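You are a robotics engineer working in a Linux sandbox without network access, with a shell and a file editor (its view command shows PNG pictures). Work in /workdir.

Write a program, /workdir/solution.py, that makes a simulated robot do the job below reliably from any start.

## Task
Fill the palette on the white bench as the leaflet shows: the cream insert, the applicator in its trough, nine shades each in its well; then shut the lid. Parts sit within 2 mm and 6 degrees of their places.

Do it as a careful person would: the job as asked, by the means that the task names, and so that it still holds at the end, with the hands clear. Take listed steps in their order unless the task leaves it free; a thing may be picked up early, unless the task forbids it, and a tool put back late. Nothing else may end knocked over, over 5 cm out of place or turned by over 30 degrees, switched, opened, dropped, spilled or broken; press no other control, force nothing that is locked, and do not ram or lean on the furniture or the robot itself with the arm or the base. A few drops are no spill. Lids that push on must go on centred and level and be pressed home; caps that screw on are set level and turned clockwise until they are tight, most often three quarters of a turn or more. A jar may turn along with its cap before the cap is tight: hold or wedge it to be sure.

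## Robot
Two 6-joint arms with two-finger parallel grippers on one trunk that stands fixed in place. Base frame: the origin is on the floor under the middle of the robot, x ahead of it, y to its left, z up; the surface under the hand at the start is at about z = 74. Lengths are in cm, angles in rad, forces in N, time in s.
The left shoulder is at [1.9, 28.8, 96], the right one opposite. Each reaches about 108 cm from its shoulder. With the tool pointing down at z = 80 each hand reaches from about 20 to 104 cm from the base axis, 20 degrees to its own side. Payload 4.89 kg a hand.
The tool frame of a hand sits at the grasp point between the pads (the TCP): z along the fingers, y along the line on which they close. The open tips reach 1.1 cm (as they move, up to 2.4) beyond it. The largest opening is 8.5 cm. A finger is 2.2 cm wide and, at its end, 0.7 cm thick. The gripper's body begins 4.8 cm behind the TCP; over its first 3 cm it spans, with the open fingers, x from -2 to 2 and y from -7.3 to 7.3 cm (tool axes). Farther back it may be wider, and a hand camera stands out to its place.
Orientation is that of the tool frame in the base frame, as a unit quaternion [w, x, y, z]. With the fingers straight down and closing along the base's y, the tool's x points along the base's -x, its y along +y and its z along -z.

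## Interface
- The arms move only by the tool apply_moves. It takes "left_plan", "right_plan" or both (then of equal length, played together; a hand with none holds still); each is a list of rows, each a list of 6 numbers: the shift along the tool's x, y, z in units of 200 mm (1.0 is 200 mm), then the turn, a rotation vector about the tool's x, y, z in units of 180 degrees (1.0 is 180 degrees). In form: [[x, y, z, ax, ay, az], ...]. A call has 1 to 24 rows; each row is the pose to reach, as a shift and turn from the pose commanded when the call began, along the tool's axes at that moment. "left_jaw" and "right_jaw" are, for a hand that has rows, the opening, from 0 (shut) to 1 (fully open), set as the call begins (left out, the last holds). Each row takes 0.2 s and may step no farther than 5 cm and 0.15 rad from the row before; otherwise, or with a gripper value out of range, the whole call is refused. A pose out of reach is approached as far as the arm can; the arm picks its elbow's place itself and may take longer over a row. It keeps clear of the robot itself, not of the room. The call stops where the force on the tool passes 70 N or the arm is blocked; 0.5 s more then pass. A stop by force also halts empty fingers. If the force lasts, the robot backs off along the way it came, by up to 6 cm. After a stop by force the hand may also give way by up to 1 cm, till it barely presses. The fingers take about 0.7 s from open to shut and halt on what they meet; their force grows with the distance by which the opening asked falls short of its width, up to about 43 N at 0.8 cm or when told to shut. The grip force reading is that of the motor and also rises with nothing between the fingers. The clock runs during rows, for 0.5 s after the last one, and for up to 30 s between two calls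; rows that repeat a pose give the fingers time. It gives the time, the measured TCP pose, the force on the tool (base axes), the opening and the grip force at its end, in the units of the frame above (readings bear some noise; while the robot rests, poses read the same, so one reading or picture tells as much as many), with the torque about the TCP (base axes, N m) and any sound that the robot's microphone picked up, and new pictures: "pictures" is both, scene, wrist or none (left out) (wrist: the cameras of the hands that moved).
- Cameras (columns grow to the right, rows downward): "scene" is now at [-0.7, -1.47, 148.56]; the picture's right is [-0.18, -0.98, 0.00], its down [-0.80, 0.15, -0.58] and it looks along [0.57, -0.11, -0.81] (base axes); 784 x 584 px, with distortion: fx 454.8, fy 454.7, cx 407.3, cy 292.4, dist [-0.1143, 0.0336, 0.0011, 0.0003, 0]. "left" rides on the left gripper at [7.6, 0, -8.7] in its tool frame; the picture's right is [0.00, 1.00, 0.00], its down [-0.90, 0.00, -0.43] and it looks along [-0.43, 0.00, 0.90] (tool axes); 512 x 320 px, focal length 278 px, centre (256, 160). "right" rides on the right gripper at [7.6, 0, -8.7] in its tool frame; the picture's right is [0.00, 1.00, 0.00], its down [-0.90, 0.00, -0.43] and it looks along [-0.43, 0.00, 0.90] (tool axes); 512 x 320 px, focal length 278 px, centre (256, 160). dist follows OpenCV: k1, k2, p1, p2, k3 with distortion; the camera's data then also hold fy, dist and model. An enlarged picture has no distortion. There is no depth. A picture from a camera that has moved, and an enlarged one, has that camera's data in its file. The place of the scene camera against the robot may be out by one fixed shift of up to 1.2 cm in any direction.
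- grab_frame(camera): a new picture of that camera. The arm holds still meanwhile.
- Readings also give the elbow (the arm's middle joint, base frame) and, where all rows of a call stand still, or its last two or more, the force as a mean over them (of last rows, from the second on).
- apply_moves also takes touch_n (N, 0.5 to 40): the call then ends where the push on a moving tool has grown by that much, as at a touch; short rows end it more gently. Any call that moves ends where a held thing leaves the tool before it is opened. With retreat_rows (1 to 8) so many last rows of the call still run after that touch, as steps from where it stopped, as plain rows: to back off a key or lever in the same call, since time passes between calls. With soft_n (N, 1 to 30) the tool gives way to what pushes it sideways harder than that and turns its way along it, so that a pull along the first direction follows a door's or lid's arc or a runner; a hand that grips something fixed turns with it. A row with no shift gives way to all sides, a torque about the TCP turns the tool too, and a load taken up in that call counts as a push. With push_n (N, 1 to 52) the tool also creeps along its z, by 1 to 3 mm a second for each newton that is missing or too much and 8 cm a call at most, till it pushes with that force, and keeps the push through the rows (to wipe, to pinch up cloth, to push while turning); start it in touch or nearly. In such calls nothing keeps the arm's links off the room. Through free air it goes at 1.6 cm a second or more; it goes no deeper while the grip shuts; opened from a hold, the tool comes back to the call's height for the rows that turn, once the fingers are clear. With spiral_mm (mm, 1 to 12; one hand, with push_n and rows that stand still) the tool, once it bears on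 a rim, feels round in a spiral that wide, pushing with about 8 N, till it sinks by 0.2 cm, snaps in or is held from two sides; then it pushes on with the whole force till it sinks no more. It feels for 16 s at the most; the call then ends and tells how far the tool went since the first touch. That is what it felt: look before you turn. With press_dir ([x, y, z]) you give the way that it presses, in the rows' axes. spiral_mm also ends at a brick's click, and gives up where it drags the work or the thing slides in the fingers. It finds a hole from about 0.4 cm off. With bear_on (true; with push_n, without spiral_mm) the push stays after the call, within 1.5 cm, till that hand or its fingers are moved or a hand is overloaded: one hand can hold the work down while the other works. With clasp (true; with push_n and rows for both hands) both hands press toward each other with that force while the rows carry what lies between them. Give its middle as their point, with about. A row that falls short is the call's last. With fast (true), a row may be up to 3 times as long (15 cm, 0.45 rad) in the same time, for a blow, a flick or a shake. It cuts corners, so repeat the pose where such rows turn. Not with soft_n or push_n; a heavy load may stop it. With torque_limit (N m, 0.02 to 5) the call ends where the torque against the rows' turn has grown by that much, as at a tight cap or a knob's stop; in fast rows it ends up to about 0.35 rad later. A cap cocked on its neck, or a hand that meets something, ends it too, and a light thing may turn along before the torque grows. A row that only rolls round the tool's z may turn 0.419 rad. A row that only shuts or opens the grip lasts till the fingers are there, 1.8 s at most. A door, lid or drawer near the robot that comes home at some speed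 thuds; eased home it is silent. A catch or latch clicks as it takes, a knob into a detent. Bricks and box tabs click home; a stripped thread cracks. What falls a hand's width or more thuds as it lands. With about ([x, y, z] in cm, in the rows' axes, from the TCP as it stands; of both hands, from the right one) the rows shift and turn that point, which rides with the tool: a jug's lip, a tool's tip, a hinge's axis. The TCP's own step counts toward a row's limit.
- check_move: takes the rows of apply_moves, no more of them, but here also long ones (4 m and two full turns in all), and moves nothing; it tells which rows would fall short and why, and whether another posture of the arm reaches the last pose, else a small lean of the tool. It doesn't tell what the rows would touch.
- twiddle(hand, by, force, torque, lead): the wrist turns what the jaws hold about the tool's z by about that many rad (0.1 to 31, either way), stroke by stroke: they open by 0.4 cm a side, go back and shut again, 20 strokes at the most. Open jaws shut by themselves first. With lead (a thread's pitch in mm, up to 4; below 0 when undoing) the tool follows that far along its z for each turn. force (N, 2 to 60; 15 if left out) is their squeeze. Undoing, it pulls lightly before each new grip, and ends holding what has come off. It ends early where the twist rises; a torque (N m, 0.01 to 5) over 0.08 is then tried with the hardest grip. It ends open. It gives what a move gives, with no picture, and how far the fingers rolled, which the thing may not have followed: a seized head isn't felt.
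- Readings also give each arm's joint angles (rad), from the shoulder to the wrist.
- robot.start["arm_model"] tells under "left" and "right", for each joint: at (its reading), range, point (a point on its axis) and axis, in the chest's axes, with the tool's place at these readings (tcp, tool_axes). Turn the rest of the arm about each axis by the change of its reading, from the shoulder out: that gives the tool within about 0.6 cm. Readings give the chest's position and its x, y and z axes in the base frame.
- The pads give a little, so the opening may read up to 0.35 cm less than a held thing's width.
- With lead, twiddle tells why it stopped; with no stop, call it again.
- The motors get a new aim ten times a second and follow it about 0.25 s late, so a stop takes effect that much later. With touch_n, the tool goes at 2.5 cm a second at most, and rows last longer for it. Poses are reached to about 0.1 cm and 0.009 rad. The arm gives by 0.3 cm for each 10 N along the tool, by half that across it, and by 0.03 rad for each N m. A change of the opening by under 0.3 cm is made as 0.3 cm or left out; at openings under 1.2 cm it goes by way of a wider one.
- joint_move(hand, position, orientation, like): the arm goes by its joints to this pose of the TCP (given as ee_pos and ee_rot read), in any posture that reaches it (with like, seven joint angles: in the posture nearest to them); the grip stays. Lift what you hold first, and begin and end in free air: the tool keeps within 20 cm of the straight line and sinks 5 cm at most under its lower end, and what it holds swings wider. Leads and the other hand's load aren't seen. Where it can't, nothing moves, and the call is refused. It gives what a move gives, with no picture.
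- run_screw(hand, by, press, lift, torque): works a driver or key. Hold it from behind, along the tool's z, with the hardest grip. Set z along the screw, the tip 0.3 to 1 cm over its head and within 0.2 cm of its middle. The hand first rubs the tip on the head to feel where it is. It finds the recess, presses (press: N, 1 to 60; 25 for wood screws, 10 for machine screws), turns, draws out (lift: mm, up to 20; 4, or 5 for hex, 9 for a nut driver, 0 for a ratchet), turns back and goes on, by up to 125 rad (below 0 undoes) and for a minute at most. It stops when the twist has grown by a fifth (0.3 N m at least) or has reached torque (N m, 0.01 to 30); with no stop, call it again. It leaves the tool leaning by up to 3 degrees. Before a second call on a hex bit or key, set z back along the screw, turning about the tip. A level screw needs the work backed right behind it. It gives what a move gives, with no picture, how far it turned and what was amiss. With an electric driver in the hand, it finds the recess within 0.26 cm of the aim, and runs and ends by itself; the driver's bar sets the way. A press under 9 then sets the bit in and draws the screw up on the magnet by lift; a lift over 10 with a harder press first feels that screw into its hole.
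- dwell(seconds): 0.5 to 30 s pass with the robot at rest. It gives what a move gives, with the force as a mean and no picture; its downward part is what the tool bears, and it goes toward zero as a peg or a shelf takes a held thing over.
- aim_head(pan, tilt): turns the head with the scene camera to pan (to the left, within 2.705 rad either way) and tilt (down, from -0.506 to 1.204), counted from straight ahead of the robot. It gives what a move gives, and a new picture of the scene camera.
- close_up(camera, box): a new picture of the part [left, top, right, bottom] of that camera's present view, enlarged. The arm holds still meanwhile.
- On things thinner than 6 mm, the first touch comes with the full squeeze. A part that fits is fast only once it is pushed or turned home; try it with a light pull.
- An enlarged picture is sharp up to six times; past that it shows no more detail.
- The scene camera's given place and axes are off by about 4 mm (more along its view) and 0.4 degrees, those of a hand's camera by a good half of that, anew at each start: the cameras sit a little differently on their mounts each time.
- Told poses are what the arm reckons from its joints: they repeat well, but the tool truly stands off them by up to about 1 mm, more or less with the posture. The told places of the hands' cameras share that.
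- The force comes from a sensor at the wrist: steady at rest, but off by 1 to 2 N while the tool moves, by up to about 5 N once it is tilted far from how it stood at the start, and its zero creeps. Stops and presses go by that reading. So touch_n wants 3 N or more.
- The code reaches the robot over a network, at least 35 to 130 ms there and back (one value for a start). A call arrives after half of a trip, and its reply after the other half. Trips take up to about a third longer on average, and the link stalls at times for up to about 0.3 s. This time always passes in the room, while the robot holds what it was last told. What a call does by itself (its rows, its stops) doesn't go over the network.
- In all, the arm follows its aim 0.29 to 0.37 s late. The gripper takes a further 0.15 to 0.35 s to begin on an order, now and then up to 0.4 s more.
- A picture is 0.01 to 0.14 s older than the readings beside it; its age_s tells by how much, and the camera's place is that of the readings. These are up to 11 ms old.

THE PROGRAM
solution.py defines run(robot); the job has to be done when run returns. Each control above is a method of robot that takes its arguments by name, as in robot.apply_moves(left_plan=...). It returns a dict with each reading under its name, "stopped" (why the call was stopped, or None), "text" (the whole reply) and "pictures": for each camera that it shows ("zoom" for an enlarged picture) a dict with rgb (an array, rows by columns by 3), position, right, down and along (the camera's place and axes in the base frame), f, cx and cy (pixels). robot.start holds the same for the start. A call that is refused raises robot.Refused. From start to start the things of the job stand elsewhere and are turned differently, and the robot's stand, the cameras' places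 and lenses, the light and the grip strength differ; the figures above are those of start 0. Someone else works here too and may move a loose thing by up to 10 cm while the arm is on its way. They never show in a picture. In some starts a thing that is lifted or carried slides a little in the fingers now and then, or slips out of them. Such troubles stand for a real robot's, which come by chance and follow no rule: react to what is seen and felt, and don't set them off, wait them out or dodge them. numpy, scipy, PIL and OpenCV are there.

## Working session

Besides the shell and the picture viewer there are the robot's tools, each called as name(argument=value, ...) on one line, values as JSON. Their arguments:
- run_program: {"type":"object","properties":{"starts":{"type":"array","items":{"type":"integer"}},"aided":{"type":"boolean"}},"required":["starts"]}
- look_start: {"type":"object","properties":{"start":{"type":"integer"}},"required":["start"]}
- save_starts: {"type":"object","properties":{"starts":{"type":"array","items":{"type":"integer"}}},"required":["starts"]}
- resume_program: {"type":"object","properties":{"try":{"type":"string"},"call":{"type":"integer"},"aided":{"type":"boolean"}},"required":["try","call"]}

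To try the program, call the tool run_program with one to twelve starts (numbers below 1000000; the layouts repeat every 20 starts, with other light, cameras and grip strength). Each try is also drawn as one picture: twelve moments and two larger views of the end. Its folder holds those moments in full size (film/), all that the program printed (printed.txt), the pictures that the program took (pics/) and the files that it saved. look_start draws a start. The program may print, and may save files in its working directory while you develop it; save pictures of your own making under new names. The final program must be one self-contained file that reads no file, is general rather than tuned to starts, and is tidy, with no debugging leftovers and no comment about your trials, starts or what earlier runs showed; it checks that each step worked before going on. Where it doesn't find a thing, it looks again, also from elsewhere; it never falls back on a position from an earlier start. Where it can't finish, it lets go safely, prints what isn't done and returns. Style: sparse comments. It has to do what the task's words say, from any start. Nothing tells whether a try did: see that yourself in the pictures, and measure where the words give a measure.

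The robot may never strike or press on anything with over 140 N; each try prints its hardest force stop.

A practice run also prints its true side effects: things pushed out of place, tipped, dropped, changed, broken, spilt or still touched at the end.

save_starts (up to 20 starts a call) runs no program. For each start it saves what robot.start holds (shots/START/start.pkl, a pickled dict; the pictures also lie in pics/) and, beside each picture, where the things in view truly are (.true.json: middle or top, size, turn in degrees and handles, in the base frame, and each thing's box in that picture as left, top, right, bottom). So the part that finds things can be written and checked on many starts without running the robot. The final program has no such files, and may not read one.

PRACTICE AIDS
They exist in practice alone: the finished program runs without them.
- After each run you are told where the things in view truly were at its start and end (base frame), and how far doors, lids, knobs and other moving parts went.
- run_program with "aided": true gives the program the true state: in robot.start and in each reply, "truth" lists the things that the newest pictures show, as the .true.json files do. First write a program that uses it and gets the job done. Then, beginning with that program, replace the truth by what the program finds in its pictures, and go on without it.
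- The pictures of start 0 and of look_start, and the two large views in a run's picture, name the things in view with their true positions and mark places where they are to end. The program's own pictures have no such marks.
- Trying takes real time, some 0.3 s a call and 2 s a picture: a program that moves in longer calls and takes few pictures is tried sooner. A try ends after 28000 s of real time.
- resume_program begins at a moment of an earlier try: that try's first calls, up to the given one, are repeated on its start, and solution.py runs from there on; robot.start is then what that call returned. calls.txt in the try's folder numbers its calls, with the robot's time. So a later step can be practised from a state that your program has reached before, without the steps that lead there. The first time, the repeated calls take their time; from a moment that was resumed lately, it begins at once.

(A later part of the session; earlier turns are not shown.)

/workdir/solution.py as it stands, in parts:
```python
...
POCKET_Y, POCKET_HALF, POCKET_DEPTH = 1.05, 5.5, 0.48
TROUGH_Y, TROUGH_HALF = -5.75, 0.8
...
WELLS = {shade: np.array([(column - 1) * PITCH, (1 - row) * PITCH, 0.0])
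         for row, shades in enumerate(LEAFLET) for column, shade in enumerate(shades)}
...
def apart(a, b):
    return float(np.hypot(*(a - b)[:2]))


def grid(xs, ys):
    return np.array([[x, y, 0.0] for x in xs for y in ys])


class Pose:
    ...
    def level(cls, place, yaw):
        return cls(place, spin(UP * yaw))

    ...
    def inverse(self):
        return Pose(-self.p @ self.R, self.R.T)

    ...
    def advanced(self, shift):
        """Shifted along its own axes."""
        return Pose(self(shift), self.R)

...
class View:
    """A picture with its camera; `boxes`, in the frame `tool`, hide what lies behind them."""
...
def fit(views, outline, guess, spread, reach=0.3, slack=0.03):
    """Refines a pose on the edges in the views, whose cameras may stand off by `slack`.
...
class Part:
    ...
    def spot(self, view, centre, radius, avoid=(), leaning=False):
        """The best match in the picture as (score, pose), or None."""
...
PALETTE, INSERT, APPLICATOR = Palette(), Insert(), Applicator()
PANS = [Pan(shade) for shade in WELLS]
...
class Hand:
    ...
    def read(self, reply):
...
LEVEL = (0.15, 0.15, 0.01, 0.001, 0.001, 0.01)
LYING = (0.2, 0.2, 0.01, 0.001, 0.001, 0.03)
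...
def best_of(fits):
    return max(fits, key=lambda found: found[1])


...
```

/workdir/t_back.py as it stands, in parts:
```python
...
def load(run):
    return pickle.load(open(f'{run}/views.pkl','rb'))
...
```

View /tmp/v.png

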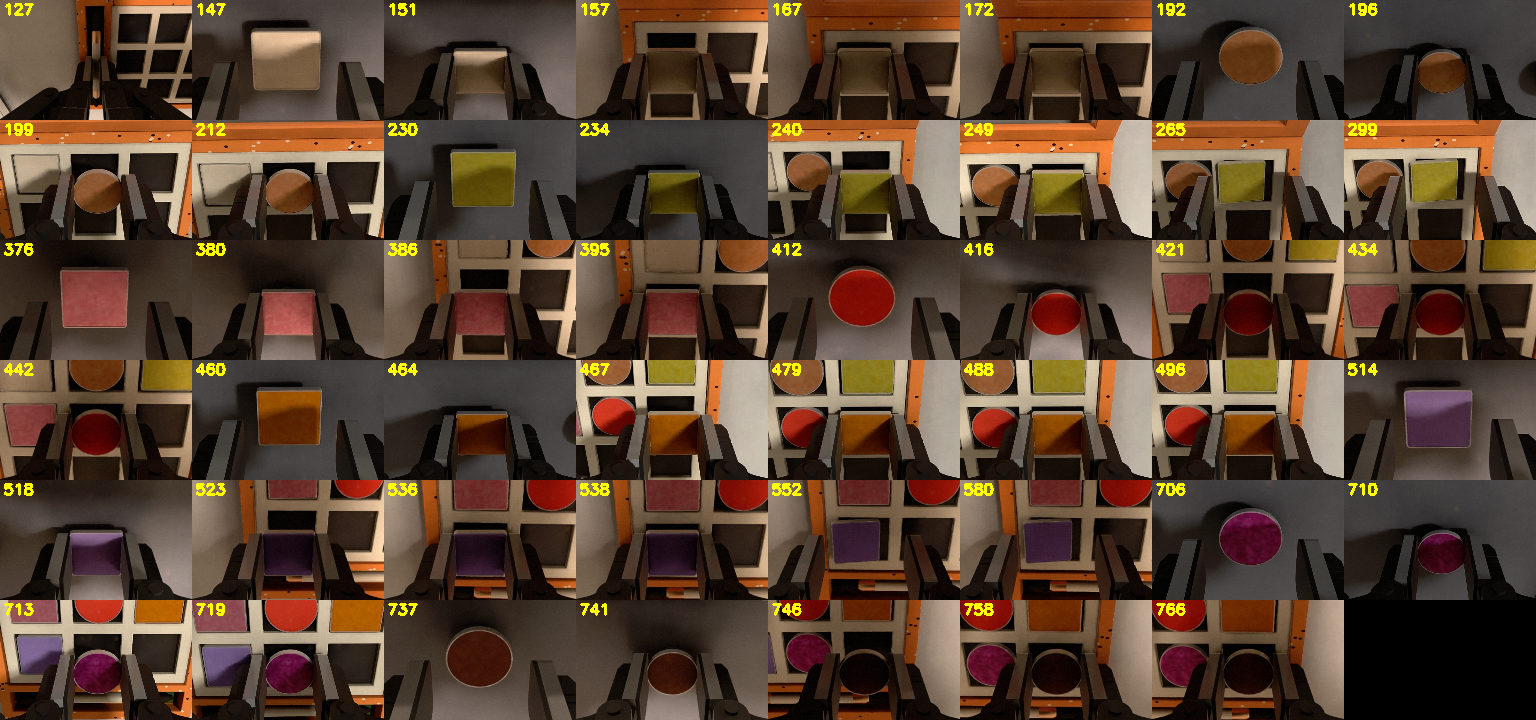

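```bash
cd /workdir && cat > t_final.py <<'EOF'
import json,glob,sys,numpy as np,cv2
exec(open('solution.py').read())
num=lambda f:int(f.split('/')[-1].split('_')[0])
pal={l.split()[0]:np.array(l.split()[1:4],float) for f in ('r071.txt','r072.txt') for l in open(f)}
for run in sorted(glob.glob('runs/071_*')+glob.glob('runs/072_*')):
    x,y,yaw=pal[run[-3:]]; P0=Pose.level([x,y,75.2],np.radians(yaw))
    S=[]
    for f in sorted(glob.glob(run+'/pics/*_zoom.json'),key=num):
        j=json.load(open(f)); z=j['position'][2]; im=cv2.imread(f[:-5]+'.png')
        S.append((f,j,z,(z-75.1)/max(0.05,-j['along'][2])*im.shape[0]/2/j['f']))
    ins=[s for s in S if 96<s[2]<99]
    big=[s for s in ins if s[3]>7.6][-3:]
    def view(s): return View(dict(s[1],rgb=cv2.imread(s[0][:-5]+'.png')[...,::-1]))
    views=[]
    for s in big:
        v=view(s); m=PALETTE.spot(v,P0.p,6)
        if not m: continue
        p,sh=fit([v],PALETTE.outline,m[1],(0.3,0.3,0.4,0.005,0.005,0.05),0.4)
        if sh>0.6: v.camera=P0@p.inverse()@v.camera; views.append(v)
    place=P0@Pose.level([0,TROUGH_Y,-0.5],0)
    a,sh=best_of([fit(views,APPLICATOR.on_dark,place.advanced(s),LYING,0.3,0.005) for s in grid((-0.25,0.25),(-0.3,0,0.3))])
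    i,_=fit(views,INSERT.outline,P0@Pose.level([0,POCKET_Y,-0.18],0),LEVEL,0.2,0.005)
    errs={}
    for pan in PANS:
        w=P0@Pose.level(WELLS[pan.name]+[0,POCKET_Y,-0.13],0)
        p,s=fit(views,pan.outline,w,(0.2,0.2,0.1,0.02,0.02,0.05),0.2,0.005); errs[pan.name]=apart(p.p,w.p)
    k=max(errs,key=errs.get)
    print(run[-3:],len(views),'views | applicator %.2f (%.2f) | insert %.2f | worst pan %s %.2f'%(apart(a.p,place.p),sh,apart(i.p,P0([0,POCKET_Y,0])),k,errs[k]),
          '| big-part refinds',sum(9.2<s[3]<11 for s in ins)//3)
EOF
python3 t_final.py
```

```text
300 3 views | applicator 0.06 (0.76) | insert 0.01 | worst pan pink 0.14 | big-part refinds 3
301 3 views | applicator 0.05 (0.62) | insert 0.01 | worst pan lemon 0.20 | big-part refinds 2
302 3 views | applicator 0.06 (0.62) | insert 0.05 | worst pan lemon 0.17 | big-part refinds 2
303 3 views | applicator 0.07 (0.71) | insert 0.06 | worst pan cocoa 0.13 | big-part refinds 2
304 3 views | applicator 0.04 (0.99) | insert 0.01 | worst pan lemon 0.12 | big-part refinds 2
305 2 views | applicator 0.05 (0.67) | insert 0.05 | worst pan coral 0.19 | big-part refinds 2
306 3 views | applicator 0.13 (0.99) | insert 0.00 | worst pan lilac 0.15 | big-part refinds 2
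307 3 views | applicator 0.03 (0.64) | insert 0.06 | worst pan cocoa 0.13 | big-part refinds 2
308 2 views | applicator 0.07 (1.00) | insert 0.04 | worst pan lilac 0.15 | big-part refinds 2
309 2 views | applicator 0.07 (0.79) | insert 0.05 | worst pan peach 0.13 | big-part refinds 2
310 2 views | applicator 0.07 (0.58) | insert 0.03 | worst pan cocoa 0.13 | big-part refinds 2
311 3 views | applicator 0.09 (0.54) | insert 0.05 | worst pan marigold 0.12 | big-part refinds 3
312 2 views | applicator 0.04 (0.96) | insert 0.04 | worst pan lemon 0.14 | big-part refinds 2
313 2 views | applicator 0.13 (0.80) | insert 0.02 | worst pan lemon 0.14 | big-part refinds 2
314 3 views | applicator 0.13 (0.61) | insert 0.01 | worst pan lemon 0.17 | big-part refinds 2
315 3 views | applicator 0.05 (0.78) | insert 0.02 | worst pan peach 0.14 | big-part refinds 2
316 3 views | applicator 0.08 (0.57) | insert 0.05 | worst pan marigold 0.14 | big-part refinds 2
317 2 views | applicator 0.10 (0.88) | insert 0.03 | worst pan berry 0.11 | big-part refinds 2
318 3 views | applicator 0.12 (0.79) | insert 0.03 | worst pan lilac 0.16 | big-part refinds 2
319 2 views | applicator 0.03 (0.81) | insert 0.07 | worst pan peach 0.16 | big-part refinds 2
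```

```bash
cd /workdir && python3 - <<'EOF'
import glob,cv2,numpy as np,json
num=lambda f:int(f.split('/')[-1].split('_')[0])
rows=[]
for run in ('071_start300','072_start311'):
    fs=[f for f in sorted(glob.glob(f'/workdir/runs/{run}/pics/*_zoom.png'),key=num) if 40<num(f)<175]
    ims=[]
    for f in fs:
        im=cv2.resize(cv2.imread(f),(192,120)); cv2.putText(im,run[-3:]+':'+str(num(f)),(3,14),0,0.5,(0,255,255),2); ims.append(im)
    ims+=[np.zeros_like(ims[0])]*(-len(ims)%8)
    rows+=[np.hstack(ims[k:k+8]) for k in range(0,len(ims),8)]
cv2.imwrite('/tmp/v.png',np.vstack(rows))
EOF
```

```text
(no output)
```

View /tmp/v.png

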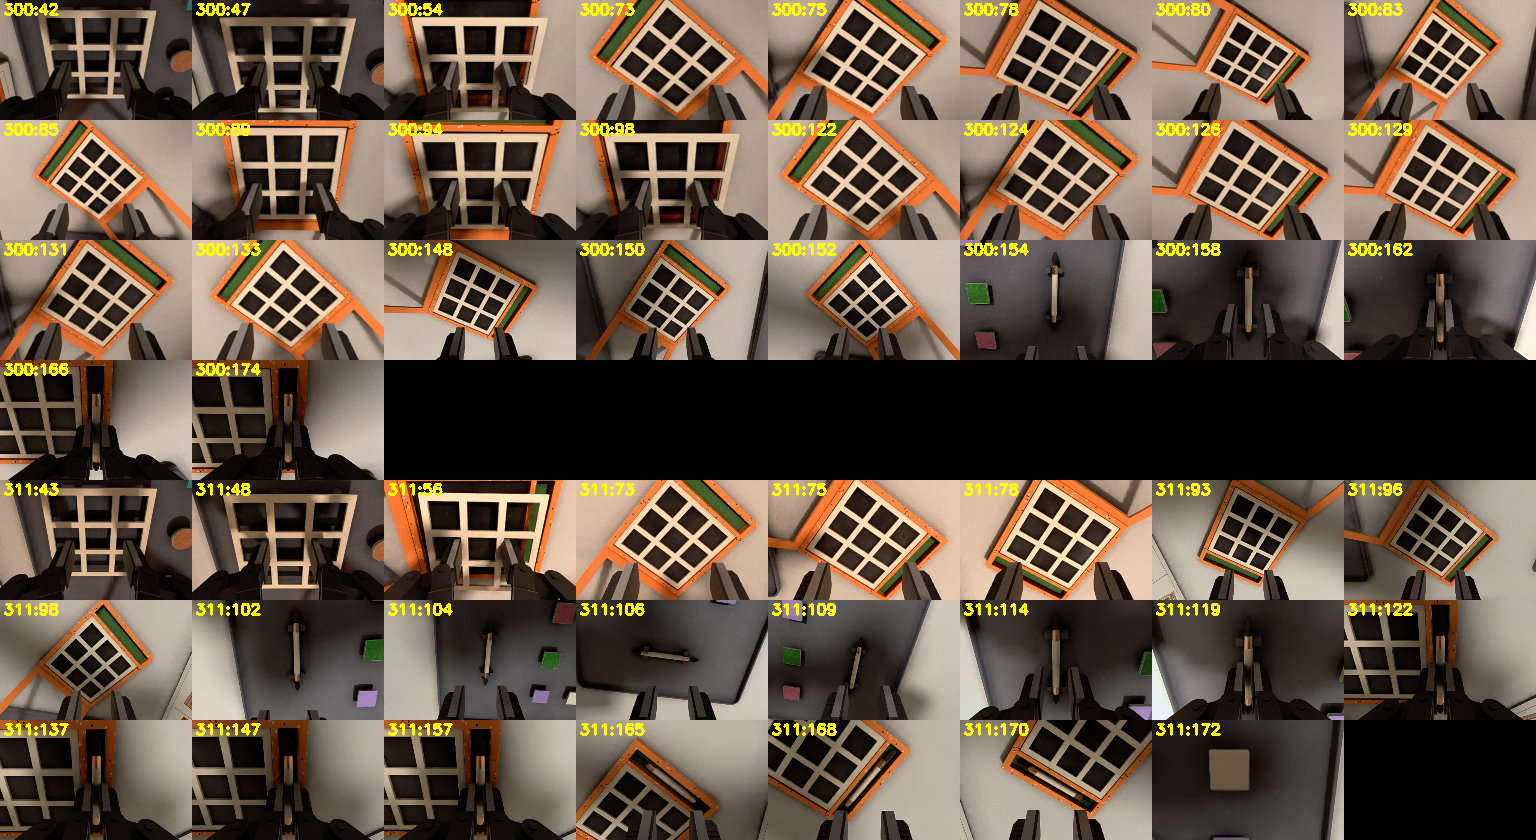

